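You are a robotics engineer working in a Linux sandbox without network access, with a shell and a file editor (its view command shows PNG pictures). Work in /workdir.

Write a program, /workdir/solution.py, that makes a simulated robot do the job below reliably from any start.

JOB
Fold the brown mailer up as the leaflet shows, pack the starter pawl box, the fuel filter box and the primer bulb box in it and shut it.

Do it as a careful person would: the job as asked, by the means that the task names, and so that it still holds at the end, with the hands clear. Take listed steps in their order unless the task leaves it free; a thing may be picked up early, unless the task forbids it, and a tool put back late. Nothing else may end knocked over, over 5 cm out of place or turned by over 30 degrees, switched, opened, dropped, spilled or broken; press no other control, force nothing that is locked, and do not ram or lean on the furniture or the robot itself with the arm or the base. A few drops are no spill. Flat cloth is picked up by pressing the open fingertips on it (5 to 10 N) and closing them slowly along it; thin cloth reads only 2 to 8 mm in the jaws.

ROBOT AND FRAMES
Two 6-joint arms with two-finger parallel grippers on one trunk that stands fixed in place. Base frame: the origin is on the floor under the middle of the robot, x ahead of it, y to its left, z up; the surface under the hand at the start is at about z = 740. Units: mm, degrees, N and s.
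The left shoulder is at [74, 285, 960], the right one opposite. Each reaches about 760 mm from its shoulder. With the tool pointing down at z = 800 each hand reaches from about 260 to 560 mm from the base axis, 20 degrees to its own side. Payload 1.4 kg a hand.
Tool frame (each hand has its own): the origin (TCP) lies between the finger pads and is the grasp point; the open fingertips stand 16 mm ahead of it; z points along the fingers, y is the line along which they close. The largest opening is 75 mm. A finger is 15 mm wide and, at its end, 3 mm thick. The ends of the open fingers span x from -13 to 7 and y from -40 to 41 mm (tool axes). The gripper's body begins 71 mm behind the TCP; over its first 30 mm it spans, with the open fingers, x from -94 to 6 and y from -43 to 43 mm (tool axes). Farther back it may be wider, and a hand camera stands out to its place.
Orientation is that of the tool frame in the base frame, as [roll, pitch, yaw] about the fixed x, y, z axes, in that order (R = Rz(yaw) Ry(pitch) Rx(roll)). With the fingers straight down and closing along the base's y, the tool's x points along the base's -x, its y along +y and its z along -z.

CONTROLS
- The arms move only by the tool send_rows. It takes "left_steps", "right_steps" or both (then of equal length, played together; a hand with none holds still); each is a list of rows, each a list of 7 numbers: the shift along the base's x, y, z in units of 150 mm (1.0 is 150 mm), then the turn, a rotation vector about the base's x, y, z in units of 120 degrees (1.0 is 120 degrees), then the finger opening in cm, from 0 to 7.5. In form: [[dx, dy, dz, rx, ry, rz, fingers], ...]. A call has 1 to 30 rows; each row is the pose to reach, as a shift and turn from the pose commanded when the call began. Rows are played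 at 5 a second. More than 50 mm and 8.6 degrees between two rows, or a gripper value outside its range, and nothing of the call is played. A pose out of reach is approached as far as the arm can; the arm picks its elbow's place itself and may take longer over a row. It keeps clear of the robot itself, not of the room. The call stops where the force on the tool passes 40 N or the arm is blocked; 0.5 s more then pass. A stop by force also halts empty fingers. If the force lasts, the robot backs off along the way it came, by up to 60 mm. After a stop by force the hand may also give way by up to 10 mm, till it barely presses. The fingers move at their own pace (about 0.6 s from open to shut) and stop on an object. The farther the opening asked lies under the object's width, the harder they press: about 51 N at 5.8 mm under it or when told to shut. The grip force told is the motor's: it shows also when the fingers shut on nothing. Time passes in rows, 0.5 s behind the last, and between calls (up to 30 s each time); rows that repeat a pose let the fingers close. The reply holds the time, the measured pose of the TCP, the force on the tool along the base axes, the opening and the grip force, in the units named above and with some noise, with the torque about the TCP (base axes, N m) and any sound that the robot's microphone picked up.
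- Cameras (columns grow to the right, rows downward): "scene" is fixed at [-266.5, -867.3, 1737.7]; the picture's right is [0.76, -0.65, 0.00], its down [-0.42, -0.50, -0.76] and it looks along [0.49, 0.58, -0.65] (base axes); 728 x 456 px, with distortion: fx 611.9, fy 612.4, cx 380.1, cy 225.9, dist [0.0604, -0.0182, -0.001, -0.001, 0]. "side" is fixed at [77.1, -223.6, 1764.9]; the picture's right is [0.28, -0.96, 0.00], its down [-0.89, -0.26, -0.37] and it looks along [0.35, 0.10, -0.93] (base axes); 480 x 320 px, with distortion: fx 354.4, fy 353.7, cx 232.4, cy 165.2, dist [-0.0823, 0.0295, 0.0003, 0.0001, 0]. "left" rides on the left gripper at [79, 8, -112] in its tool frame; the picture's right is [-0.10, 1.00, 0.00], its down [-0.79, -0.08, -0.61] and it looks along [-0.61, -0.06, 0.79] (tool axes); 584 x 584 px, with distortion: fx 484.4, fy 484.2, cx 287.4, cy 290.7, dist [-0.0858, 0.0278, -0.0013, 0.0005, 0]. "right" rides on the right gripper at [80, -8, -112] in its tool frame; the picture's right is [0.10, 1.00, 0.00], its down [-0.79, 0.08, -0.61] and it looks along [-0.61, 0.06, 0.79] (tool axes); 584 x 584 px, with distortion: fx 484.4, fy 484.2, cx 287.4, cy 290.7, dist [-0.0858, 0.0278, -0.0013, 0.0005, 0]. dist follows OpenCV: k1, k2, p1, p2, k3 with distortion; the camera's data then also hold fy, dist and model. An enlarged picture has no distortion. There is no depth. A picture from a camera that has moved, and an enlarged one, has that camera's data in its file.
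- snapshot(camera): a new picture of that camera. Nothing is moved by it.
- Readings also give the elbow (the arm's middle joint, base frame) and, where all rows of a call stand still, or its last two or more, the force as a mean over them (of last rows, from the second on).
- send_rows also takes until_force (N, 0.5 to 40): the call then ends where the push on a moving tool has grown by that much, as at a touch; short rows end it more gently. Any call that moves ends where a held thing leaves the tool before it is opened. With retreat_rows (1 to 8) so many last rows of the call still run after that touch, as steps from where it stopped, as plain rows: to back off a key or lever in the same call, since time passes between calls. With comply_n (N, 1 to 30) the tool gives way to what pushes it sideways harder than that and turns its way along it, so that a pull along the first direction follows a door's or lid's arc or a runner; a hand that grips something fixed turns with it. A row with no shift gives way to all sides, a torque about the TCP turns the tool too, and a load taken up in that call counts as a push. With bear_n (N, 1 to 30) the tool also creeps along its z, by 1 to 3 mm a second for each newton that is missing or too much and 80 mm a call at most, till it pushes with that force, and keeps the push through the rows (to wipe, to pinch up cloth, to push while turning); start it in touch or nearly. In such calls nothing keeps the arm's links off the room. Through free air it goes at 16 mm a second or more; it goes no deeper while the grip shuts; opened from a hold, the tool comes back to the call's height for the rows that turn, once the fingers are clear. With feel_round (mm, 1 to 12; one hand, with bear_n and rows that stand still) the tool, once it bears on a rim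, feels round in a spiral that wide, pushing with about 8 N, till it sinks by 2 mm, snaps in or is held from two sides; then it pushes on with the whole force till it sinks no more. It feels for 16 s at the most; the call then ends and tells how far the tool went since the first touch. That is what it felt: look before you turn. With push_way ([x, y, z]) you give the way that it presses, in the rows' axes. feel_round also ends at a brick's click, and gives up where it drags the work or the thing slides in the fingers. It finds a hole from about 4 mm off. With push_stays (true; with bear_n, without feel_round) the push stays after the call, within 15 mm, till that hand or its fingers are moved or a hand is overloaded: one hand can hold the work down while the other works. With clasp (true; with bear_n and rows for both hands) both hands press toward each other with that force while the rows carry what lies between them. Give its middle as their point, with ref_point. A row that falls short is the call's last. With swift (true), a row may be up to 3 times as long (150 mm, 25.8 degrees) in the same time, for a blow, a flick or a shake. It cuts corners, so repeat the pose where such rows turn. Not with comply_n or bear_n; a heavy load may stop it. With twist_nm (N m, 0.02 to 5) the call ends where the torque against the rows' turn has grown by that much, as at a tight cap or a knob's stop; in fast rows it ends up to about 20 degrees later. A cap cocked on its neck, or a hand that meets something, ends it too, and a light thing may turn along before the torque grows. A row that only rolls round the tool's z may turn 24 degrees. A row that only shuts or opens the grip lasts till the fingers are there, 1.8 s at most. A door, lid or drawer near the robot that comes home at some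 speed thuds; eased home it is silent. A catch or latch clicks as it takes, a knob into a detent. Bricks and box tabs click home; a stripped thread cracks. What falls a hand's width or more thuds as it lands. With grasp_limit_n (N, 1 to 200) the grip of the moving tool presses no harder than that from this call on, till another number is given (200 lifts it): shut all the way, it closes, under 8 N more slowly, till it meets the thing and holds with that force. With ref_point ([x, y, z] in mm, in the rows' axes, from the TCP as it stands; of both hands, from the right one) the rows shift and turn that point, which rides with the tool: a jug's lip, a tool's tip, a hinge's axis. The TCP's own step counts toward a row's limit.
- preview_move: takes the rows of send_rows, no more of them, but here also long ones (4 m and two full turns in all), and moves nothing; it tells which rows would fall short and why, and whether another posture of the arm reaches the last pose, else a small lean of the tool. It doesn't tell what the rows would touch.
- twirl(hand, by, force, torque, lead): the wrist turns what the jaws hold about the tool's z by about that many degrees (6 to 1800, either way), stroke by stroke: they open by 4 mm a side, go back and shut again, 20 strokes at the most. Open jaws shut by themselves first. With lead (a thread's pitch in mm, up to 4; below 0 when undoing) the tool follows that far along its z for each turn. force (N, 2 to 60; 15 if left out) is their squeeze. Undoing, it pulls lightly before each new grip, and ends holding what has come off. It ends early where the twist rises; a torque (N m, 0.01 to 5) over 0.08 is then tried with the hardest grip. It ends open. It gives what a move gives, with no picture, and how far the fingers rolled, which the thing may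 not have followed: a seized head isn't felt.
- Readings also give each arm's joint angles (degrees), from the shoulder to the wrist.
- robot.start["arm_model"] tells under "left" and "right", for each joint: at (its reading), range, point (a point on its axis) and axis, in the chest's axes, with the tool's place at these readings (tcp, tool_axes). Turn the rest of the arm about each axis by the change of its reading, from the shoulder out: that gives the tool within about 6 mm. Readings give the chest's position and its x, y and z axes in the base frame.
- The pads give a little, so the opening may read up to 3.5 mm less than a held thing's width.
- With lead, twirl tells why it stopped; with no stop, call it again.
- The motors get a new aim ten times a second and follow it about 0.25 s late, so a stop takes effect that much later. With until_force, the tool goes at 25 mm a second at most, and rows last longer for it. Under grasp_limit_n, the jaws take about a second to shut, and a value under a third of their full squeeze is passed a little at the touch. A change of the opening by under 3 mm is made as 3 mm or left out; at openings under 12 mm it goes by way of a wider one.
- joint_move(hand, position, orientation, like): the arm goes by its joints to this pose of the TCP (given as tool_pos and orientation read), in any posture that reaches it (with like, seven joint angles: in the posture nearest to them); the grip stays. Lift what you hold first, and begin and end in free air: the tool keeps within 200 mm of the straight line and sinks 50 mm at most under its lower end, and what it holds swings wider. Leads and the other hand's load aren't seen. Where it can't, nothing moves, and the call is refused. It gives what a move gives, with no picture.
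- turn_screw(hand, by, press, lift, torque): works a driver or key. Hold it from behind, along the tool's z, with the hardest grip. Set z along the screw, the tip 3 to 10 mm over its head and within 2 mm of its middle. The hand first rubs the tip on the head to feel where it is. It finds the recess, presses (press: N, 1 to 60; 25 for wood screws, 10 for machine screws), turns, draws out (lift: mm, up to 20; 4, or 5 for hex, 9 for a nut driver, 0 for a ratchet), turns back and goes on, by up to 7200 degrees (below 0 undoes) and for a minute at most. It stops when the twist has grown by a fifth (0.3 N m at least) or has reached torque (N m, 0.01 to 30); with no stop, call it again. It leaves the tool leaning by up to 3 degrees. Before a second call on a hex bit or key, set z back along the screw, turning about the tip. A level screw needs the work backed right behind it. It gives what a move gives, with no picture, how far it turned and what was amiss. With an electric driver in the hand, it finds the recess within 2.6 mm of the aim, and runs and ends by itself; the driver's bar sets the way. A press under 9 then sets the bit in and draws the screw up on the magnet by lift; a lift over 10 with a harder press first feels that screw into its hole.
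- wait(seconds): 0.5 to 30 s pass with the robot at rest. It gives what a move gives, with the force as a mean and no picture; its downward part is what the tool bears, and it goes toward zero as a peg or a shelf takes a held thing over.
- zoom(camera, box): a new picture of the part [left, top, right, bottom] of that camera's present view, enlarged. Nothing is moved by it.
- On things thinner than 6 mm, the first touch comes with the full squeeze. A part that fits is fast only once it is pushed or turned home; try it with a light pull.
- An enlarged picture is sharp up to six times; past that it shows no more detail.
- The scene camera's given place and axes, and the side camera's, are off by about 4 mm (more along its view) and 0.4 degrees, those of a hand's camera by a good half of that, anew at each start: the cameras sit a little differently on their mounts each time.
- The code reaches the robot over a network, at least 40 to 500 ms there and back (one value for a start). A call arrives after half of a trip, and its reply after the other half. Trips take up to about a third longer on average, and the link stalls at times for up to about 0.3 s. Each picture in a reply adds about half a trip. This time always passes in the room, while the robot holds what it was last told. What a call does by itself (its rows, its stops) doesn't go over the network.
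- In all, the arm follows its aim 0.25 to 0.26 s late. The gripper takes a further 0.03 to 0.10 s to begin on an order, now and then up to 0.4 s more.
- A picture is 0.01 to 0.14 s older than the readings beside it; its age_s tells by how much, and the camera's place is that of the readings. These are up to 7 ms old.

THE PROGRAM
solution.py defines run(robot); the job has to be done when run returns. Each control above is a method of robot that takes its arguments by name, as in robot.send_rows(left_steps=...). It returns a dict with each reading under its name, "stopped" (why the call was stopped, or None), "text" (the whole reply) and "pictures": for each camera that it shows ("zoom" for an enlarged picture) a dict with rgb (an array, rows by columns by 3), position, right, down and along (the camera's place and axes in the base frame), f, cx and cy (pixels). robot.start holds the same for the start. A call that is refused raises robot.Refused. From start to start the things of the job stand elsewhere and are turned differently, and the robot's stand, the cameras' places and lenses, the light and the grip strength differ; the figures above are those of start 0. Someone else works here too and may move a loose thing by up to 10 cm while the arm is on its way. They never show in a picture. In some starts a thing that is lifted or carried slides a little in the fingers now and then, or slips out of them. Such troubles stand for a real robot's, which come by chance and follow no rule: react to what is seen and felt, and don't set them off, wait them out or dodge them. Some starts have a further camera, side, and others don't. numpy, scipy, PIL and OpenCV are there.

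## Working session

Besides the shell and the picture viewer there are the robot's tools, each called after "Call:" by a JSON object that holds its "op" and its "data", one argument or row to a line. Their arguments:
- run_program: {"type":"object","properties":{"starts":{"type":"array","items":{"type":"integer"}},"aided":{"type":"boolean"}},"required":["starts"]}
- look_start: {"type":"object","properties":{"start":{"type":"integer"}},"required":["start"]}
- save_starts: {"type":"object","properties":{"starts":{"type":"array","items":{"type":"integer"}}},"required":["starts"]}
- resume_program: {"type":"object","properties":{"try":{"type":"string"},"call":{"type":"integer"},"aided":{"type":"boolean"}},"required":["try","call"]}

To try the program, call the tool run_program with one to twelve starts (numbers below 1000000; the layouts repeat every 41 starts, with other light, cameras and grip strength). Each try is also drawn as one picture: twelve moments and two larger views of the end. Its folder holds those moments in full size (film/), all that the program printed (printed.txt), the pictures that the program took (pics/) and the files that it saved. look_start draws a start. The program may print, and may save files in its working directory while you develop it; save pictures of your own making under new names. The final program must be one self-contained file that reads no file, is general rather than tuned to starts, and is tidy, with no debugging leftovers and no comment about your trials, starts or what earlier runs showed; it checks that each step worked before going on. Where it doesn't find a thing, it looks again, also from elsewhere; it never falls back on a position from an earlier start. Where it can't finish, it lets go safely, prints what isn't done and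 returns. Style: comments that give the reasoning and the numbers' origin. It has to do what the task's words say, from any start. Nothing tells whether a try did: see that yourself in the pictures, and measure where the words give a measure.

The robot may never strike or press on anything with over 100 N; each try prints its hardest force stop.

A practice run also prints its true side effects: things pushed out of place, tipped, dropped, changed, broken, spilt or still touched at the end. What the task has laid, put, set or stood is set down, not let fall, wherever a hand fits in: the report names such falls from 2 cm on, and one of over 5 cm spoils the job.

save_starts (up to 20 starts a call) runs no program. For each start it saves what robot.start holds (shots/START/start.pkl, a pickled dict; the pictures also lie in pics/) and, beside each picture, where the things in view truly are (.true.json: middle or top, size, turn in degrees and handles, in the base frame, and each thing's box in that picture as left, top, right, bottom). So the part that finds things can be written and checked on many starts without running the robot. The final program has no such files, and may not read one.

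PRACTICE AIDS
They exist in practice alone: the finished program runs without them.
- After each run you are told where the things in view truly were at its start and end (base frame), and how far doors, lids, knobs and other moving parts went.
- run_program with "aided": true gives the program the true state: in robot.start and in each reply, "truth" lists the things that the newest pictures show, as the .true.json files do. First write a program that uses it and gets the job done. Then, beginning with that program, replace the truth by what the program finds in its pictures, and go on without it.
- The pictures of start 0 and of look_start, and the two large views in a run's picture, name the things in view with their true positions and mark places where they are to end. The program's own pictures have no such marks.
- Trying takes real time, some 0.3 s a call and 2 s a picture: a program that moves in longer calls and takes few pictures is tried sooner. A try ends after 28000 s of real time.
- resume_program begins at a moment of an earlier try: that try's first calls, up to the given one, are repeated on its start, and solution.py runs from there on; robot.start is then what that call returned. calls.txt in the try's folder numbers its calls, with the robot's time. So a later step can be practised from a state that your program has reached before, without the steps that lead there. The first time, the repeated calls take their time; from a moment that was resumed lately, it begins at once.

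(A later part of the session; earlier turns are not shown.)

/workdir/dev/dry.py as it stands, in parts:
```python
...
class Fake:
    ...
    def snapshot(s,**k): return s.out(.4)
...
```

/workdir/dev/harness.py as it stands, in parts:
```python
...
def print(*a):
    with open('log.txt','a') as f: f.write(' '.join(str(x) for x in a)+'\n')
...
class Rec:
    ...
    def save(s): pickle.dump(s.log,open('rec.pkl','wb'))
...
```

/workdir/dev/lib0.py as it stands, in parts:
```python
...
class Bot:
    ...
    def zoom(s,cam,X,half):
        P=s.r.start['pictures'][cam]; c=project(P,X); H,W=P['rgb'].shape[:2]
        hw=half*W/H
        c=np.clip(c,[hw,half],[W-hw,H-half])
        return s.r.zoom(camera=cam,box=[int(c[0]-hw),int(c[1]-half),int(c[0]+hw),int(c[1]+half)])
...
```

```bash
cd /workdir; cat src/i_pack.py
```

```text
    # ------------------------------------------------------------ the boxes

    def seek_box(self, key):
        """Look for a box from above where it was last known, and failing that all over the bench."""
        found = None
        if key in self.boxes:
            target = self.boxes[key].centre
            name = "left" if target[1] > 0 else "right"
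            side = self.rig.arms[name].side
            out = (target - mount_point(side)) * [1, 1, 0]
            radius, out = np.linalg.norm(out), unit(out)
            steps = [sighting(side, target + (camera - radius) * out + height * UP, target, 20, -out)
                     for height in (370, 280) for camera in np.clip(radius - 120, 170, 330) + np.array([0, 50, 100])]
            self.park(partner(name))
            for step in [step for step in steps if self.ease(name, [(step.P, step.R)]) > 2][:1]:
                self.travel(name, step, pause=1)
                found = find_box([self.hand_view(name)], key)
        if found is None:
            self.park(*HANDS)
            found = find_box(self.look_round(), key)
        if found is None:
            raise Trouble(f"the {key} was not found")
        self.boxes[key] = found

    def other_boxes(self, key):
        return cKDTree(np.vstack([box.points() for other, box in self.boxes.items() if other != key] + [np.zeros(3)]))

    def ease_at_box(self, name, key, P, R, opening):
        """How easily a hand comes down to this pose at a box; nothing if it would touch something else."""
        arm, ease = self.rig.arms[name], self.ease(name, [(P, R), (P + 55 * UP, R)])
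        if ease > 0:
            centres, radii = arm.balls(arm.model.joints(P, R), opening)
            room = np.minimum(self.off_things(centres), self.other_boxes(key).query(centres)[0])
            if self.mailer.angles["front"] > 20:
                room = np.minimum(room, cKDTree(self.mailer.points()).query(centres)[0])
            ease = min(ease, 3 * (room - radii).min())
        return ease

    def grip_ease(self, name, key, box, grip):
        return self.ease_at_box(name, key, *box.grip(*grip), box.size[1] + 26)

    def packing_grip(self, key, box):
        """The best hand and grip for packing, and its ease. The hand has to lean 37 degrees to stay clear of the lid."""
        return max(((name, (37, end, 0), self.grip_ease(name, key, box, (37, end, 0))) for name in HANDS for end in (1, -1)),
                   key=lambda c: min(c[2], 12) + (c[0] == ("left" if SLOTS[key][0] < 0 else "right")))

    def shifting_grip(self, key, box):
        """A hand and grip that take the box to a berth out of the mailer's way, where it lies well for packing; or None."""
        others = self.other_boxes(key)
        grips = [(pitch, end, roll) for roll in (0, 12, -12) for pitch in (20, 0, 37, -15, 45) for end in (1, -1)]
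        for name in HANDS if box.centre[1] > -40 else HANDS[::-1]:
            side, berths = self.rig.arms[name].side, []
            for radius, swing, turned in np.mgrid[330:620:30, -12:85:6, -40:41:20].reshape(3, -1).T:
                berth = Box(*(mount_point(side) + radius * heading(side * swing))[:2], side * swing + turned, box.size)
                points = berth.points()
                room = min(Chart.read(self.needed, points).min() + 15, Chart.read(self.bench.inland, points).min(),
                           Chart.read(self.bench.free, points).min() - 15, others.query(points)[0].min() - 10)
                if room > 32:
                    ease = self.grip_ease(name, key, berth, (37, -1, 0))
                    cost = np.linalg.norm(berth.centre - box.centre) / 25 + max(0, radius - 480) / 15 - min(room, 70) / 3
                    berths.append((cost - min(ease, 22) + 50 * (ease < 10), berth))
            for least in (10, 4):
                usable = [grip for grip in grips if self.grip_ease(name, key, box, grip) > least]
                for _, berth in sorted(berths, key=lambda b: b[0])[:20] if usable else ():
                    for pitch, end, roll in usable:
                        for there in (end, -end):
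                            if self.grip_ease(name, key, berth, (pitch, there, roll)) > least:
                                return name, (pitch, end, roll), berth, (pitch, there, roll)
        return None

    def sight_box(self, name, key, step):
        """Go to `step` over a box and look at it from there. Tells whether it still lies where it was thought to."""
        box = self.boxes[key]
        self.park(partner(name))
        self.travel(name, step, pause=1)
        seen = find_box([self.hand_view(name)], key)
        if seen is None:
            self.seek_box(key)
            return False
        turned = wrap(seen.yaw - box.yaw, 180)
        self.boxes[key] = Box(*seen.centre[:2], box.yaw + turned, seen.size)
        self.log('box', key, name, box.centre, box.yaw, 'seen', seen.centre - box.centre, turned, seen.size)
        return np.linalg.norm(seen.centre - box.centre) < 15 and abs(turned) < 12

    def dragging(self, key, box):
        """A hand and its steps that drag a box by its top toward the middle of that hand's reach, clear of all else; or None.

        The fingertips grip the top only while they stand nearly upright.
        """
        top, others, card, ways = box.top(), self.other_boxes(key), cKDTree(self.mailer.points()), []
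        for name in HANDS:
            out = (top - mount_point(self.rig.arms[name].side)) * [1, 1, 0]
            for R in (leaning(-out, lean, -out) for lean in (15, 0, -15)):
                if self.ease_at_box(name, key, top, R, POKE) <= 5:
                    continue
                for far, way in np.mgrid[60:121:30, 0:360:20].reshape(2, -1).T:
                    shift = far * heading(way)
                    swept = np.vstack([box.points() + share * shift for share in (.4, .7, 1)])
                    room = min(others.query(swept)[0].min(), card.query(swept)[0].min(), Chart.read(self.bench.free, swept).min(),
                               Chart.read(self.bench.inland, swept).min())
                    if self.ease_at_box(name, key, top + shift, R, POKE) > 5:
                        steps = [Step(top, R), Step(top, push=-3 * UP),
                                 Step(top + shift, push=1.5 * unit(shift) - 3 * UP), Step(top + shift)]
                        ways.append((abs(np.linalg.norm(out + shift) - 400) + 3 * max(0, 25 - room), name, steps))
        return min(ways, key=lambda way: way[0])[1:] if ways else None

    def swinging(self, key, box):
        """A hand and its steps that hook behind the nearer end of a far box and draw it round to point at the arm; or None.

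        Pulled at one end, a box turns about a point a fifth of its length beyond its middle.
        """
        name = "left" if box.centre[1] > 0 else "right"
        out = unit((box.centre - mount_point(self.rig.arms[name].side)) * [1, 1, 0])
        (length, width, height), (along, across) = box.size, box.axes.T[:2]
        end, behind = -np.sign(along @ out) * along, np.sign(across @ out) * across
        pivot, askew = (box.centre - length / 5 * end) * [1, 1, 0] + (BENCH + 7) * UP, np.degrees(np.arccos(-end @ out))
        for lean, roll in ((37, 0), (45, 0), (45, 50), (45, -50), (50, 50), (50, -50), (54, 60), (54, -60)):
            R, slant = leaning(-out, lean, turn(UP, roll) @ -out), (height - 7) * np.tan(np.radians(lean)) * out
            path = [pivot + slant + turn(cross(behind, end), share * askew) @ ((.7 * length - 13) * end + (width / 2 + gap) * behind)
                    for share, gap in ((0, 15), (0, 8), (.3, 8), (.6, 8), (.9, 8), (.9, 16))]
            if min(self.ease_at_box(name, key, P, R, POKE) for P in path) > 2:
                return name, [Step(P, R, push=-.5 * UP) for P in path]
        return None

    def nudge(self, key):
        """Move a box that no hand can take where it lies. The way is planned anew after a look from close by."""
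        for close in (False, True):
            box = self.boxes[key]
            way = self.dragging(key, box) or self.swinging(key, box)
            if way is None:
                raise Trouble(f"the {key} is out of reach")
            name, steps = way
            self.log('nudge', key, name, box.centre, box.yaw, steps[0].P, steps[-1].P, steps[0].R[:, 2])
            if not close and not self.sight_box(name, key, Step(box.top() + 55 * UP, steps[0].R, OPEN)):
                return
        self.travel(name, Step(steps[0].P + 30 * UP, steps[0].R, POKE), pause=1)
        self.rig.settle(name)
        self.rig.move(**{name: steps + [Step(steps[-1].P + 55 * UP)]}, speed=10)
        self.boxes[key] = Box(*steps[-1].P[:2], box.yaw, box.size)
        self.seek_box(key)

    def take(self, name, key, grip):
        """Pick a box up. Tells whether that worked; if not, the box's place has been seen anew."""
        rig, arm, box = self.rig, self.rig.arms[name], self.boxes[key]
        P, R = box.grip(*grip)
        self.log('take', key, name, grip)
        if not self.sight_box(name, key, Step(P + 55 * UP, R, min(OPEN, box.size[1] + 26))):
            return False
        box = self.boxes[key]
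        P, R = box.grip(*grip)
        rig.move(**{name: Step(P + 25 * UP, R, min(OPEN, box.size[1] + 26))})
        rig.settle(name)
        rig.move(**{name: Step(P)}, speed=12)
        rig.move(**{name: Step(opening=0)}, grasp_limit_n=12, pause=4)
        self.note(f'gripped {arm.gap}', name)
        if not box.size.min() - 4.5 < arm.gap < box.size[1] + 6:
            rig.move(**{name: [Step(opening=OPEN), Step(), Step(P + 55 * UP)]})
            self.seek_box(key)
            return False
        arm.holding = key, self.boxes.pop(key), grip
        rig.move(**{name: Step(P + 25 * UP)}, speed=12)
        return True

    def still_holds(self, name):
        """Whether the box is still between the fingers; if not, it is looked for."""
        arm = self.rig.arms[name]
        key, box, _ = arm.holding
        if arm.gap > 12:
            return True
        self.log('slipped', key, arm.pose()[0])
        arm.holding, P = None, arm.pose()[0]
        self.rig.move(**{name: Step(P + 40 * UP)})
        self.boxes[key] = Box(*P[:2], box.yaw, box.size)
        self.locate(key)
        return False

    def release(self, name, P, most):
        """Lower the box until it stands, at `most` that far short of P, and open the fingers a little."""
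        rig, arm = self.rig, self.rig.arms[name]
        rig.settle(name)
        rig.move(**{name: [Step(P + 4 * UP), Step(P, push=-2 * UP)]}, speed=10, pause=1)
        self.note('down', name)
        if not self.still_holds(name):
            return False
        if np.linalg.norm(rig.miss(name)) > most:
            raise Trouble("the box came down on something")
        rig.move(**{name: Step(arm.pose()[0])})
        rig.move(**{name: Step(opening=arm.gap + 9)}, pause=2)
        arm.holding = None
        return True

    def set_down(self, name, berth, grip):
        key, (P, R) = self.rig.arms[name].holding[0], berth.grip(*grip)
        self.travel(name, Step(P + 25 * UP, R))
        if self.still_holds(name) and self.release(name, P, 18):  # more than a slide in the fingers, less than a box's height
            self.boxes[key] = berth
            self.rig.move(**{name: [Step(opening=min(OPEN, berth.size[1] + 24)), Step(P + 55 * UP)]})

    def shift(self, key):
        choice = self.shifting_grip(key, self.boxes[key])
        if choice is None:
            self.nudge(key)
        elif self.take(choice[0], key, choice[1]):
            self.log('berth', choice[2].centre, choice[2].yaw)
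            self.set_down(choice[0], *choice[2:])

    def clear_boxes(self):
        """Move the boxes out of the way of the blank and the hands."""
        for _ in range(12):
            in_the_way = [key for key, box in self.boxes.items() if Chart.read(self.needed, box.points()).min() < 8]
            if not in_the_way:
                return self.park(*HANDS)
            self.shift(max(in_the_way, key=lambda key: abs(self.boxes[key].centre[1])))
        raise Trouble("the boxes could not be cleared away")

    def slot(self, key, size):
        """The box in its place in the mailer, and the fingertip pose that puts it there."""
        m, (aside, tilt) = self.mailer, SLOTS[key]
        box = Box(*m.at(aside, 10)[:2], m.yaw - 90, size, BENCH + THICK)
        P, R = box.grip(37, 1)
        lean = turn(m.way(0, -1), tilt)
        return box, box.centre + lean @ (P - box.centre) + abs(sind(tilt)) * size[1] / 2 * UP, lean @ R

    def lay_in(self, name, key):
        """Carry the box low to the mailer's side, see that the mailer is still there, and lift the box over the wall.

        It passes 40 mm above the wall, since it may have slid in the fingers.
        """
        rig, arm, (aside, _) = self.rig, self.rig.arms[name], SLOTS[key]
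        size = arm.holding[1].size
        self.travel(name, Step(self.mailer.at(-arm.side * 200, -20, 40), self.slot(key, size)[2]), pause=1)
        if not self.still_holds(name):
            return
        m = self.mailer = self.confirm(name)
        box, P, R = self.slot(key, size)
        above = P + m.way(-.2 * aside, -10, 102)
        rig.move(**{name: [Step(m.at(-arm.side * 190, -20, above[2] - BENCH), R), Step(above),
                           Step(P + m.way(-.1 * aside, -3, 25))]}, speed=25)
        self.note('in', name)
        if self.still_holds(name) and self.release(name, P, 32):  # on top of another box it still lies under the lid
            rig.move(**{name: [Step(arm.step.P + m.way(0, -6, 28)), Step(above)]})
            self.boxes[key] = box
            self.locate(key)

    def locate(self, key):
        """If the parked hands see the box down between the walls, it counts as packed; if not, it is sought on the bench."""
        self.look()
        places = [self.mailer.local(place) for view in self.views for _, place, _ in colour_patches(view, PARTS[key][0], 100)]
        self.log('locate', key, np.array(places))
        if self.mailer.angles["outerL"] > 80 and any(abs(u) < 88 and abs(v) < 55 for u, v, _ in places):
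            del self.boxes[key]
        else:
            self.seek_box(key)

    def pack(self, key):
        for _ in range(8):
            self.bring_round()
            if key not in self.boxes:
                return
            name, grip, ease = self.packing_grip(key, self.boxes[key])
            if ease < 6:
                self.shift(key)
            elif self.take(name, key, grip):
                self.lay_in(name, key)
        raise Trouble(f"the {key} could not be packed")
```

```bash
cd /workdir; grep -n -E "wait|snapshot" runs/119_start109/calls.txt | tail -62 | cut -d: -f2 | tr '\n' ';'; echo; python3 - <<'E'
from PIL import Image, ImageDraw
import glob,os
fs=sorted(glob.glob('runs/119_start109/pics/*.png'))
fs=[f for f in fs if 556<=int(os.path.basename(f)[:3])<=715]
print(len(fs))
W=6
im=Image.new('RGB',(W*320,((len(fs)+W-1)//W)*240))
for i,f in enumerate(fs):
    a=Image.open(f).crop((100,0,484,288)).resize((320,240))
    ImageDraw.Draw(a).text((3,3),os.path.basename(f),fill='yellow')
    im.paste(a,(i%W*320,i//W*240))
im.save('/tmp/a.png')
E
```

```text
420 725.9 s snapshot;430 742.1 s snapshot;431 742.2 s snapshot;434 749.9 s snapshot;440 760.4 s snapshot;448 774.8 s snapshot;449 774.9 s snapshot;451 777.7 s snapshot;477 819.6 s snapshot;478 819.7 s snapshot;480 822.7 s snapshot;506 863.4 s snapshot;507 863.5 s snapshot;509 866.6 s snapshot;549 943.4 s wait;555 951.0 s snapshot;556 951.0 s snapshot;558 954.5 s snapshot;573 970.0 s snapshot;574 970.1 s snapshot;576 973.2 s snapshot;601 1030.7 s wait;604 1034.9 s snapshot;605 1035.0 s snapshot;606 1035.5 s snapshot;607 1035.6 s snapshot;609 1038.3 s snapshot;624 1055.3 s snapshot;625 1055.4 s snapshot;627 1058.5 s snapshot;652 1113.8 s wait;655 1117.8 s snapshot;656 1117.9 s snapshot;657 1118.5 s snapshot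;658 1118.6 s snapshot;660 1121.2 s snapshot;675 1138.8 s snapshot;676 1138.9 s snapshot;678 1141.5 s snapshot;693 1158.7 s snapshot;694 1158.8 s snapshot;696 1161.9 s snapshot;721 1217.6 s wait;725 1223.6 s snapshot;726 1223.7 s snapshot;728 1226.7 s snapshot;743 1247.2 s snapshot;744 1247.3 s snapshot;746 1250.4 s snapshot;761 1267.1 s snapshot;762 1267.2 s snapshot;764 1270.1 s snapshot;779 1290.2 s snapshot;780 1290.3 s snapshot;782 1292.9 s snapshot;797 1313.0 s snapshot;798 1313.1 s snapshot;800 1315.7 s snapshot;815 1335.7 s snapshot;816 1335.8 s snapshot;817 1336.2 s snapshot;818 1336.3 s snapshot;
22
```

View /tmp/a.png

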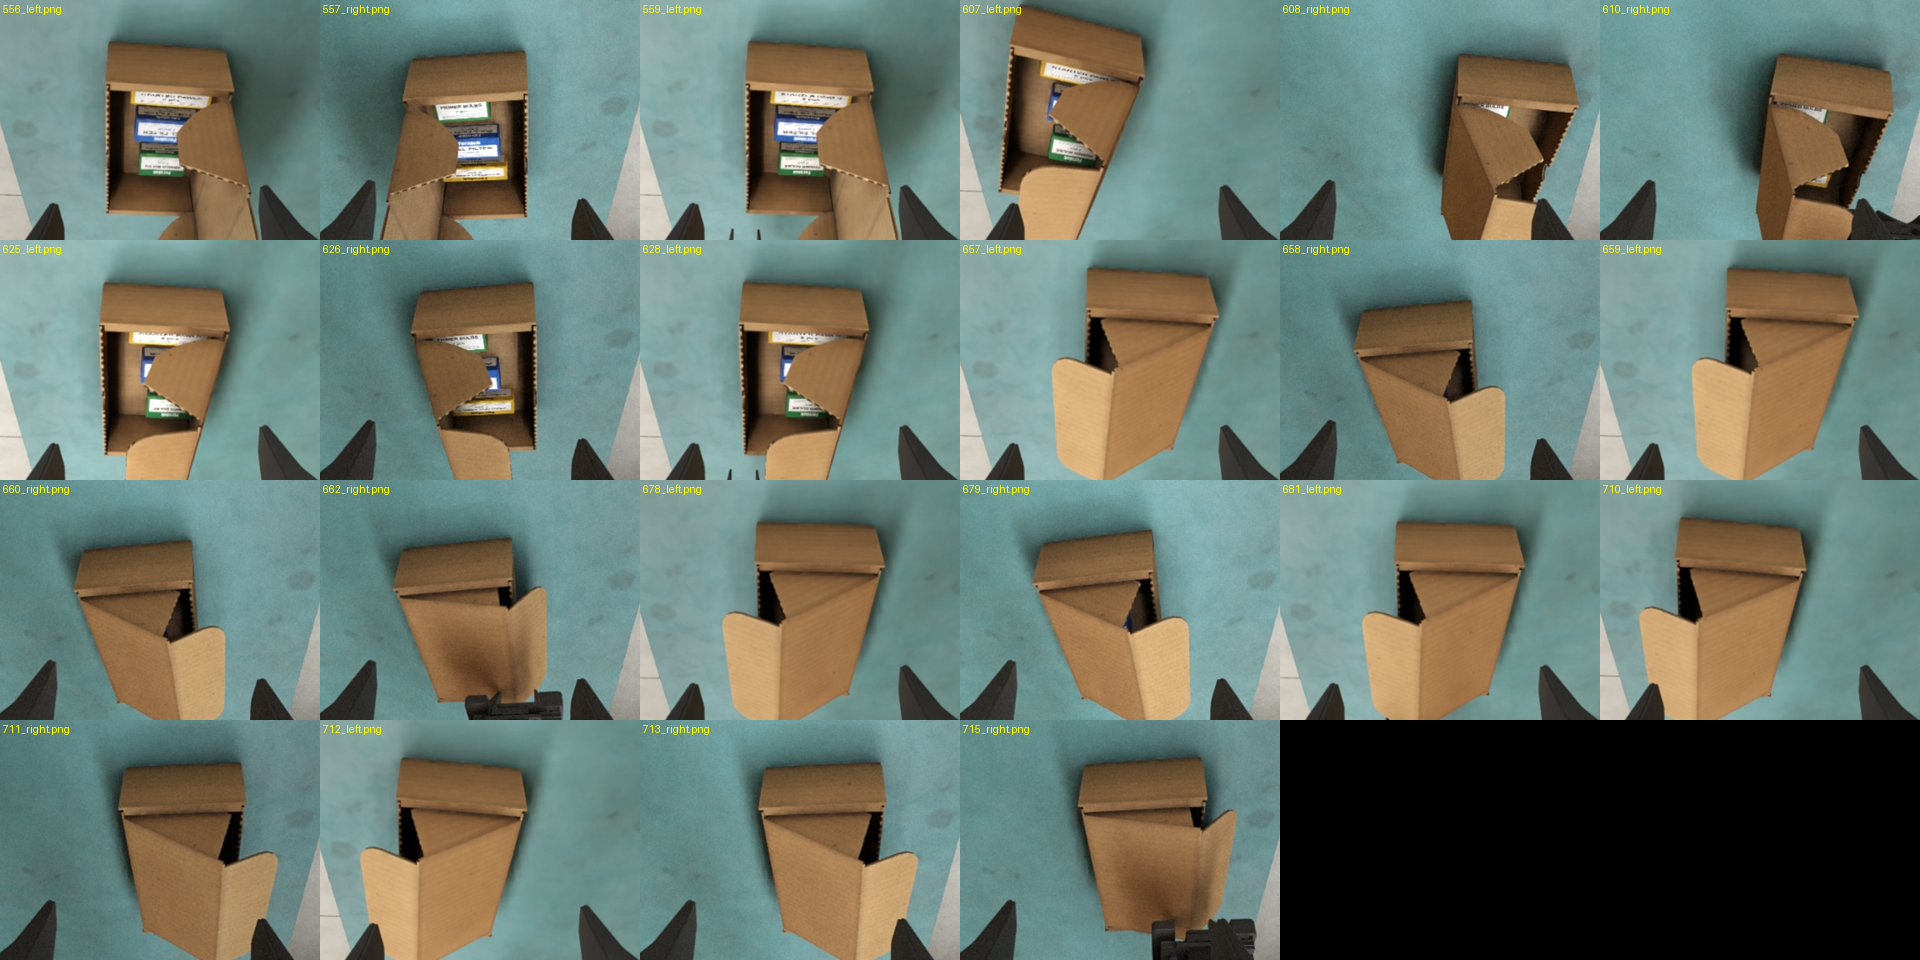

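```bash
cd /workdir; sed -n 505,560p runs/119_start109/calls.txt | tr '\n' ';'; ls dev; cat dev/mk.sh; cat /tmp/e.py; ls runs/119_start109/film
```

```text
505 863.3 s send_rows;506 863.4 s snapshot;507 863.5 s snapshot;508 866.6 s send_rows;509 866.6 s snapshot;510 868.3 s send_rows;511 869.9 s send_rows;512 870.8 s send_rows;513 872.4 s send_rows;514 873.5 s send_rows;515 874.3 s send_rows;516 875.0 s send_rows;517 875.8 s send_rows;518 876.5 s send_rows;519 877.9 s send_rows;520 879.2 s send_rows;521 880.5 s send_rows;522 881.8 s send_rows;523 883.2 s send_rows;524 884.3 s send_rows;525 885.5 s send_rows;526 886.6 s send_rows;527 888.4 s send_rows;528 892.3 s send_rows;529 893.2 s send_rows;530 894.1 s send_rows;531 895.2 s send_rows;532 895.9 s send_rows;533 896.7 s send_rows;534 898.4 s send_rows;535 900.9 s send_rows;536 903.6 s send_rows;537 904.6 s send_rows;538 906.0 s send_rows;539 907.0 s send_rows;540 908.4 s send_rows;541 909.5 s send_rows;542 910.5 s send_rows;543 912.1 s send_rows;544 913.6 s send_rows;545 915.0 s send_rows;546 916.0 s send_rows;547 916.9 s send_rows;548 917.8 s send_rows;549 943.4 s wait;550 945.4 s send_rows;551 947.6 s send_rows;552 949.4 s send_rows;553 950.1 s joint_move;554 950.9 s joint_move;555 951.0 s snapshot;556 951.0 s snapshot;557 954.5 s send_rows;558 954.5 s snapshot;559 955.8 s send_rows;560 956.5 s send_rows;apex.py
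bodyfit.py
cal.pkl
cal1.py
cal2.py
cal3.py
cal4.py
clear.py
common.py
dry.py
e_roll.py
e_scoop.py
evalfit.py
extreme.py
final.py
geo.py
harness.py
kin.py
kp.py
kp2.py
l2.sh
lag.py
lay.py
lg.sh
lib0.py
load.py
mk.sh
mont.py
moves.py
nud.py
obs.py
plot.py
rect.png
scan.py
selffit.py
show.sh
vis.py
xrange.py
#!/bin/bash
# mk.sh [run-prefix tag]
cd /workdir; cat src/*.py dev/harness.py /tmp/e.py > solution.py
if [ -n "$1" ]; then d=$(ls -d runs/$1* | head -1); echo "STATE='''$(cat $d/state_$2.txt)'''" >> solution.py; grep "CHECKPOINT $2 " $d/log.txt; tail -1 $d/calls.txt; fi
python3 -m py_compile solution.py
def experiment(robot,j,g,m):
    ROBOT[0]=robot; adopt(j)
    for n,a in g.arms.items():
        a.opening=75; r=j.rest(n); g.jump(n,r.P+5*UP,r.R)
    j.mailer=Mailer(371,-28,11,dict(front=54,back=0)); j.flaps=("front","back","lid"); j.look()
    j.stand_walls()
00_0s.png
01_33s.png
02_103s.png
03_151s.png
04_219s.png
05_305s.png
06_478s.png
07_657s.png
08_809s.png
09_948s.png
10_1173s.png
11_1336s.png
```

```bash
cd /workdir; cat src/b_rig.py
```

```text
# ---------------------------------------------------------------- moving the arms

# The joints act as springs (N m per radian) behind some friction (the angle by which each trails its aim).
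STIFFNESS = np.array([80.0, 80, 80, 10, 10, 10])
FRICTION = np.radians([.23, .7, .45, .45, .45, .33])
MOST_LAG = 92.0  # the robot takes an arm for blocked when it trails its aim by some 105 mm
OPEN = 75.0


class Step:
    """A point on a hand's way: fingertip place, tool axes, opening, and the force to exert there."""

    def __init__(self, P=None, R=None, opening=None, push=(0, 0, 0), finger=0, moment=(0, 0, 0)):
        self.P = None if P is None else np.asarray(P, float)
        self.push = np.r_[push, moment] if len(push) == 3 else push
        self.R, self.opening, self.finger = R, opening, finger

    def after(self, last):
        """This step in full: what it leaves out stays as in the last, and a place given for one finger becomes the middle's."""
        R = last.R if self.R is None else self.R
        opening = last.opening if self.opening is None else self.opening
        return Step(last.P if self.P is None else self.P - self.finger * opening / 2 * R[:, 1], R, opening, self.push)


class Arm:
    def __init__(self, name):
        self.name, self.side = name, 1 if name == "left" else -1
        self.model = ArmModel(self.side)
        self.q = self.goal = self.aim = None  # joint angles: as read, as wanted, as commanded
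        self.way, self.moved = np.zeros(6), np.zeros(6)
        self.step = None
        self.opening = self.gap = OPEN
        self.adrift = False  # after a stop, the aim is known only roughly
        self.holding = None
        self.refused = []  # joint angles at which the robot ended a move, for nearing itself

    def read(self, reply):
        R = Rotation.from_euler("xyz", reply[self.name + "_orientation"], degrees=True).as_matrix()
        self.read_pose = np.array(reply[self.name + "_tool_pos"]) + TIP_AHEAD * R[:, 2], R
        q = inverse(self.side, *self.read_pose)
        if q is None:
            a = np.array(reply[self.name + "_joint angles"])
            q = np.radians([-self.side * a[0], a[1], a[3], a[4], self.side * (a[5] - 90), -self.side * a[6]])
        if self.q is not None:
            self.moved = np.where(abs(q - self.q) > np.radians(.1), np.sign(q - self.q), self.moved)
        self.q, self.gap = q, reply[self.name + "_opening"]
        self.force = np.array(reply[self.name + "_ft_force"])

    def pose(self):
        return self.model.pose(self.q, self.moved, weight_torques(self.side, self.q) - self.strain())

    def balls(self, q, opening):
        """The balls that cover the arm, where they truly are at these joint readings."""
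        centres, radii = arm_balls(self.side, q + self.model.zero, opening)
        return centres + self.model.pose(q)[0] - chain(self.side, q + self.model.zero)[0], radii

    def clearance(self, q):
        """Room (mm) from the robot's own body; there is none within some 8 degrees of a pose that it refused."""
        return min([body_clearance(self.side, q)] + [4 * np.degrees(abs(q - bad).max()) - 30 for bad in self.refused])

    def strain(self):
        """Joint torques beyond friction: what the arm presses with."""
        if self.aim is None:
            return np.zeros(6)
        lag = self.aim - self.q
        return STIFFNESS * (lag - np.clip(lag, -FRICTION, FRICTION))

    def push(self):
        """The force at the fingertips that best explains the strain."""
        P, _, points, axes = chain(self.side, self.q)
        scatter = STIFFNESS * FRICTION
        return np.linalg.lstsq(np.cross(axes, P - points) / 1000 / scatter[:, None], self.strain() / scatter, rcond=None)[0]

    def load(self, q, push):
        """Joint torques that give the fingertips this push."""
        P, _, points, axes = chain(self.side, q)
        return np.c_[np.cross(axes, P - points), axes][:, :len(push)] @ push / 1000

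    def give(self, way):
        """How many mm the fingertips yield for each newton along this way."""
        torques = self.load(self.q, way)
        return 1000 * torques @ (torques * (1 / STIFFNESS + self.model.flex))

    def command(self, q, push):
        """The aim that brings the joints to q: ahead of it by their friction and by the spring the push needs."""
        change = q - self.goal
        moving = abs(change) > np.radians(.08)
        self.way = np.where(moving, np.sign(change), self.way)
        self.goal = np.where(moving, q, self.goal)
        give = self.load(q, push) * (1 / STIFFNESS + self.model.flex)
        give *= MOST_LAG / max(MOST_LAG, np.linalg.norm(chain(self.side, q + give)[0] - chain(self.side, q)[0]))
        aim = q + self.way * (FRICTION + ArmModel.PLAY) + give
        short = 4 - body_clearance(self.side, aim)
        if 0 < short < 40:
            P, R = chain(self.side, aim)[:2]
            aim = inverse(self.side, P - short * BACKWARD, R)
        return np.clip(aim, LOW + np.radians(.7), HIGH - np.radians(.7))


class Rig:
    """Both arms, moved in true coordinates."""

    def __init__(self, robot):
        self.robot = robot
        self.arms = {name: Arm(name) for name in HANDS}
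        self.heard = []
        self.take(robot.start)

    def take(self, reply):
        self.reply = reply
        for arm in self.arms.values():
            arm.read(reply)
        self.heard += [line for line in reply["text"].split("\n") if line.startswith("heard")]

    def wait(self, seconds):
        self.take(self.robot.wait(seconds=seconds))

    def jump(self, name, P, R):
        """Go by the joints through free air; this also tells exactly what the arm's aim is."""
        arm = self.arms[name]
        q = arm.model.joints(np.asarray(P, float), R)
        tip, axes = chain(arm.side, q)[:2]
        a = np.degrees(q)
        self.take(self.robot.joint_move(
            hand=name, position=(tip - TIP_AHEAD * axes[:, 2]).tolist(),
            orientation=Rotation.from_matrix(axes).as_euler("xyz", degrees=True).tolist(),
            like=[-arm.side * a[0], a[1], 0, a[2], a[3], 90 + arm.side * a[4], -arm.side * a[5]]))
        arm.goal, arm.aim, arm.way, arm.adrift = q, q, np.zeros(6), False
        arm.step = Step(np.asarray(P, float), R, arm.opening)

    def move(self, speed=20.0, pause=0, by_joints=False, **ways):
        """Lead the hands through their steps together, at about `speed` mm a row. Tells whether all was played."""
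        options = {k: ways.pop(k) for k in list(ways) if k not in HANDS}
        ways = {name: way if isinstance(way, list) else [way] for name, way in ways.items()}
        rows, last = {name: [] for name in ways}, {name: self.arms[name].step for name in ways}
        for k in range(max(len(way) for way in ways.values())):
            legs = {name: (last[name], way[min(k, len(way) - 1)].after(last[name])) for name, way in ways.items()}
            count = max(self.length(name, *leg, speed, by_joints) for name, leg in legs.items())
            for name, (a, b) in legs.items():
                for f in np.arange(1, count + 1) / count:
                    if by_joints:
                        q = (1 - f) * self.solve(name, a.P, a.R) + f * self.solve(name, b.P, b.R)
                    else:
                        q = self.solve(name, a.P + f * (b.P - a.P), Rotation.from_rotvec(f * rotvec(b.R @ a.R.T)).as_matrix() @ a.R)
                    rows[name].append((q, a.push + f * (b.push - a.push), b.opening))
                last[name] = b
        for name, planned in rows.items():
            arm = self.arms[name]
            aims = [(arm.command(q, push), opening) for q, push, opening in planned]
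            rows[name], arm.step = aims + aims[-1:] * pause, last[name]
        return self.play(rows, **options)

    def lead(self, name, steps, most=20.0, **options):
        """Follow steps under a load that is only roughly known: each is aimed beyond by what the last ones fell short."""
        beyond = np.zeros(3)
        for step in steps:
            self.move(**{name: Step(step.P + beyond, step.R, step.opening, step.push, step.finger)}, **options)
            self.note(f'lead {beyond}', name)
            beyond = beyond - .7 * (self.miss(name) + beyond)
            beyond *= most / max(most, np.linalg.norm(beyond))

    def length(self, name, a, b, speed, by_joints):
        far = np.linalg.norm(b.P - a.P) + 2.5 * np.linalg.norm(b.push[:3] - a.push[:3])
        angle = np.linalg.norm(rotvec(b.R @ a.R.T))
        if by_joints:
            angle = abs(self.solve(name, a.P, a.R) - self.solve(name, b.P, b.R)).max()
        return int(max(1, np.ceil(far / speed), np.ceil(np.degrees(angle) / min(7, speed / 3))))

    def solve(self, name, P, R):
        """Joint angles for a pose. Just beyond the arm's range the fingertips still go to P, and the hand leans a little."""
        arm = self.arms[name]
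        q = arm.model.joints(P, R)
        if margin(q) >= 1:
            return q

        def errors(q):
            at, axes = arm.model.pose(q)
            return np.r_[at - P, np.degrees(rotvec(axes @ R.T)) / 5]

        bounds = LOW + np.radians(1), HIGH - np.radians(1)
        fit = least_squares(errors, np.clip(arm.q if q is None else q, *bounds), bounds=bounds, ftol=1e-4)
        if np.linalg.norm(fit.fun) > 3:
            raise Trouble(f"the {name} hand cannot reach {np.round(P)}")
        return fit.x

    def play(self, rows, **options):
        """Send joint aims as rows, split so that none exceeds the 50 mm and 8.6 degrees allowed."""
        def tcp(name, q):
            P, R = chain(self.arms[name].side, q)[:2]
            return P - TIP_AHEAD * R[:, 2], R

        fine = {name: [] for name in rows}
        before = {name: self.arms[name].aim for name in rows}
        for k in range(len(next(iter(rows.values())))):
            ends = [(tcp(name, before[name]), tcp(name, rows[name][k][0])) for name in rows]
            count = int(max(max(np.linalg.norm(b[0] - a[0]) / 44, np.linalg.norm(rotvec(b[1] @ a[1].T)) / .13) for a, b in ends)) + 1
            for name in rows:
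                q, opening = rows[name][k]
                fine[name] += [(before[name] + (q - before[name]) * i / count, opening) for i in range(1, count + 1)]
                before[name] = q
        for first in range(0, len(next(iter(fine.values()))), 30):
            steps, played = {}, {}
            for name, part in fine.items():
                arm, part = self.arms[name], part[first:first + 30]
                P0, R0 = tcp(name, arm.aim)
                poses = [(*tcp(name, q), opening) for q, opening in part]
                steps[name + "_steps"] = [[*((P - P0) / 150).tolist(), *(np.degrees(rotvec(R @ R0.T)) / 120).tolist(), float(opening) / 10]
                                          for P, R, opening in poses]
                played[name] = [(arm.aim, arm.opening)] + part
            try:
                self.take(self.robot.send_rows(**steps, **options))
            except self.robot.Refused as refusal:
                self.break_off({name: aims[0] for name, aims in played.items()})
                raise Trouble(f"a move was refused: {refusal}")
            if stopped := self.reply["stopped"]:  # the robot now aims both arms where they stand
                self.break_off({name: (arm.q, arm.opening) for name, arm in self.arms.items()})
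                if "left the tool" in stopped:
                    return False
                raise Trouble(f"a move was stopped: {stopped}")
            if short := re.search(r"(\w+) hand out of reach.*?row (\d+).*?short by ([\d.]+) mm", self.reply["text"]):
                name, row, missing = short[1], int(short[2]), float(short[3])  # the call ended part of the way through this row
                (a, _), (b, opening) = played[name][row - 1:row + 1]
                share = missing / max(missing, 1, np.linalg.norm(tcp(name, b)[0] - tcp(name, a)[0]))
                self.break_off({hand: aims[row] for hand, aims in played.items()} | {name: (b + share * (a - b), opening)})
                if "robot's body" in self.reply["text"]:
                    self.arms[name].refused.append(b)
                raise Trouble("a move fell short")
            for name, aims in played.items():
                self.arms[name].aim, self.arms[name].opening = aims[-1]
        return True

    def break_off(self, aims):
        """A move did not run to its end. Go on from these aims and openings, which are right only roughly."""
        for name, (aim, opening) in aims.items():
            arm = self.arms[name]
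            arm.goal, arm.aim, arm.opening, arm.way, arm.adrift = arm.q, aim, opening, np.zeros(6), True
            arm.step = Step(*arm.pose(), opening)

    def miss(self, name):
        """How far the fingertips are from where they were sent."""
        arm = self.arms[name]
        return arm.pose()[0] - arm.step.P

    def settle(self, *names, within=1.5, tries=4):
        """In free air: nudge the joints until the fingertips are where they were sent.

        Friction scatters, so a nudge starts out too weak and grows only for a joint that has not got there.
        """
        effort = {name: np.zeros(6) for name in names}
        for _ in range(tries):
            rows = {}
            for name in names:
                arm = self.arms[name]
                if np.linalg.norm(self.miss(name)) < within:
                    continue
                arm.goal = self.solve(name, arm.step.P, arm.step.R)
                error = arm.goal + ArmModel.PLAY * arm.moved - arm.q
                way = np.sign(error) * (abs(error) > np.radians([.1, .1, .1, .15, .15, .3]))
                arm.way = effort[name] = way * np.where(way * effort[name] > 0, abs(effort[name]) + .3, .75)
                rows[name] = [(np.where(way == 0, arm.q, arm.goal + arm.way * (FRICTION + ArmModel.PLAY)), arm.opening)]
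            if not rows:
                return
            self.play(rows)
```

```bash
cd /workdir; cat > solution.py <<'E'
import numpy as np
def run(robot):
    s=robot.start
    print({k:s[k] for k in s if k in ('left_tool_pos','left_orientation','left_opening','left_ft_force','left_grip_force')})
    r=robot.zoom(camera="scene",box=[230,110,400,280])
    r=robot.snapshot(camera="right")
    r=robot.snapshot(camera="left")
    try: r=robot.zoom(camera="side",box=[130,60,330,260])
    except Exception as e: print(e)
E
python3 - <<'E'
from PIL import Image
im=Image.open('/workdir/runs/119_start109/film/09_948s.png'); print(im.size)
E
cat runs/119_start109/pics/000_side.json | head -30 | tr -d ' \n'
```

```text
(640, 400)
{"position":[694.2,-120.2,1788.1],"right":[-0.2664,0.9639,0.0],"down":[0.9231,0.2552,-0.2876],"along":[-0.2772,-0.0766,-0.9578],"f":373.9,"cx":232.4,"cy":165.2,"fy":373.1,"dist":[-0.0823,0.0295,0.0003,0.0001,0],"model":"radial","age_s":0.111}
```

Call:
{"op": "resume_program", "data": {
  "try": "119_start109",
  "call": 543,
  "aided": true
}}

```text
start 109: the program ran to its end; ended at 912 s after 4 calls; force stops 0; side effects: order lid is still touched; order flap is still touched; picture: runs/120_start109/film.png
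truly, at the start (base frame, mm): brown mailer middle [454.0, -288.0, 741.0], turned 66.0 degrees; starter pawl box middle [329.0, 135.0, 751.0], turned -26.0 degrees; brown mailer inside top [451.0, -287.0, 743.0], turned 66.0 degrees; fuel filter box middle [461.0, 219.0, 752.0], turned -126.0 degrees; primer bulb box middle [577.0, -501.0, 750.0], turned 122.0 degrees; brown mailer left back ear middle [327.0, -364.0, 741.0], turned to 0.0 degrees (shut 90.0, open 0.0); brown mailer left lid wing middle [250.0, -319.0, 741.0], turned to 0.0 degrees (shut 90.0, open 0.0); brown mailer back wall middle [374.0, -253.0, 741.0], turned to -0.0 degrees (shut 90.0, open 0.0); brown mailer lid middle [295.0, -219.0, 741.0], turned to -0.0 degrees (shut 90.0, open 0.0); brown mailer left outer wall middle [402.0, -408.0, 741.0], turned to -0.0 degrees (shut 90.0, open 0.0); brown mailer left wall top middle [388.0, -440.0, 741.0], turned to 0.0 degrees (shut 90.0, open 0.0); brown mailer right lid wing middle [338.0, -117.0, 741.0], turned to 0.0 degrees (shut 90.0, open 0.0); brown mailer left inner wall middle [375.0, -471.0, 741.0], turned to 0.0 degrees (shut 90.0, open 0.0); brown mailer tuck flap middle [219.0, -185.0, 741.0], turned to -0.0 degrees (shut 90.0, open 0.0); brown mailer left front ear middle [486.0, -433.0, 741.0], turned to -0.0 degrees (shut 90.0, open 0.0); brown mailer right back ear middle [423.0, -144.0, 741.0], turned to 0.0 degrees (shut 90.0, open 0.0)
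truly, at the end (base frame, mm): brown mailer middle [372.0, 0.0, 742.0], turned -88.0 degrees; starter pawl box middle [382.0, 57.0, 754.0], turned 2.0 degrees; brown mailer inside top [376.0, 0.0, 743.0], turned -88.0 degrees; fuel filter box middle [384.0, 8.0, 755.0], turned -179.0 degrees; primer bulb box middle [389.0, -52.0, 753.0], turned -177.0 degrees; brown mailer lid middle [400.0, 1.0, 852.0], turned to 28.4 degrees (shut 90.0, open 0.0); brown mailer tuck flap middle [360.0, 0.0, 875.0], turned to 121.3 degrees (shut 90.0, open 0.0); brown mailer back wall middle [428.0, 2.0, 773.0], turned to 91.2 degrees (shut 90.0, open 0.0); brown mailer left lid wing middle [377.0, 88.0, 841.0], turned to 87.6 degrees (shut 90.0, open 0.0); brown mailer right lid wing middle [383.0, -87.0, 841.0], turned to 89.0 degrees (shut 90.0, open 0.0); brown mailer front wall middle [316.0, -2.0, 773.0], turned to 90.2 degrees (shut 90.0, open 0.0); brown mailer left wall top middle [369.0, 95.0, 804.0], turned to 93.5 degrees (shut 90.0, open 0.0); brown mailer right wall top middle [375.0, -95.0, 805.0], turned to 89.2 degrees (shut 90.0, open 0.0); brown mailer left inner wall middle [370.0, 91.0, 773.0], turned to 85.9 degrees (shut 90.0, open 0.0); brown mailer right inner wall middle [375.0, -91.0, 774.0], turned to 90.2 degrees (shut 90.0, open 0.0); brown mailer left back ear middle [400.0, 96.0, 771.0], turned to 89.5 degrees (shut 90.0, open 0.0)
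truly, parts that move: brown mailer left back ear turns from 90 (shut) to 0 (open) degrees: 0 at the start, -27 to 157.4 on the way, 89.5 at the end; brown mailer left lid wing turns from 90 (shut) to 0 (open) degrees: 0 at the start, 0 to 168.1 on the way, 87.6 at the end; brown mailer back wall turns from 90 (shut) to 0 (open) degrees: -0 at the start, -0.1 to 147.3 on the way, 91.2 at the end; brown mailer lid turns from 90 (shut) to 0 (open) degrees: -0 at the start, -14.2 to 33.2 on the way, 28.4 at the end; brown mailer left outer wall turns from 90 (shut) to 0 (open) degrees: -0 at the start, -0 to 90.4 on the way, 89.6 at the end; brown mailer left wall top turns from 90 (shut) to 0 (open) degrees: 0 at the start, 0 to 99.3 on the way, 93.5 at the end; brown mailer right lid wing turns from 90 (shut) to 0 (open) degrees: 0 at the start, 0 to 168.3 on the way, 89 at the end; brown mailer left inner wall turns from 90 (shut) to 0 (open) degrees: 0 at the start, 0 to 110.5 on the way, 85.9 at the end
{'left_tool_pos': [374.9, -11.4, 857.2], 'left_orientation': [136.7, 25.1, 72.6], 'left_ft_force': [1.5, -1.5, 0.9], 'left_opening': 49.5, 'left_grip_force': 18.6}
```

```bash
cd /workdir; python3 - <<'E'
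from PIL import Image, ImageDraw
import glob,os
fs=sorted(glob.glob('runs/120_start109/pics/*.png'))
fs=fs[-4:]
print(fs)
im=Image.new('RGB',(4*480,480))
for i,f in enumerate(fs):
    a=Image.open(f).resize((480,480))
    im.paste(a,(i*480,0))
im.save('/tmp/a.png')
E
cat src/g_fold.py | grep -n "def " 
```

```text
['runs/120_start109/pics/596_zoom.png', 'runs/120_start109/pics/597_right.png', 'runs/120_start109/pics/598_left.png', 'runs/120_start109/pics/599_zoom.png']
4:    def approach(self, name, P, R, opening, height=60.0, finger=0):
10:    def hold(self, name, P, R, push, opening=POKE, height=90.0):
16:    def crack(self, name, crease, radius, top, squeeze, lift):
48:    def get_under(self, name, crease, radius, depth, top, squeeze, lift, flat):
67:    def sweep(self, name, crease, path, moment, most=14.0):
83:    def wall_creases(self, m, front=28, back=50):
91:    def behind_front(self, crease):
95:    def wall_ease(self, m):
103:    def easing_off(self, crease, angle):
108:    def raise_front(self):
121:    def raise_back(self):
134:    def squeeze_walls(self):
151:    def pinch_pose(self, mailer, aside, camera):
157:    def carry(self, stages):
161:        def merit(choice):
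191:    def lift_off(self, name):
195:    def let_go(self, name, opening=OPEN):
199:    def hold_wall(self, name, low=False):
220:    def side_axes(self, name, lean, forward):
225:    def fold_ear(self, name, wall):
247:    def stand_back(self, name):
272:    def roll_pose(self, name, out, up, lean, opening, push):
278:    def raise_side(self, name):
301:    def roll_side(self, name):
322:    def lock_side(self, name):
348:    def seat_tabs(self, name, crease, top):
360:    def clicked(self):
```

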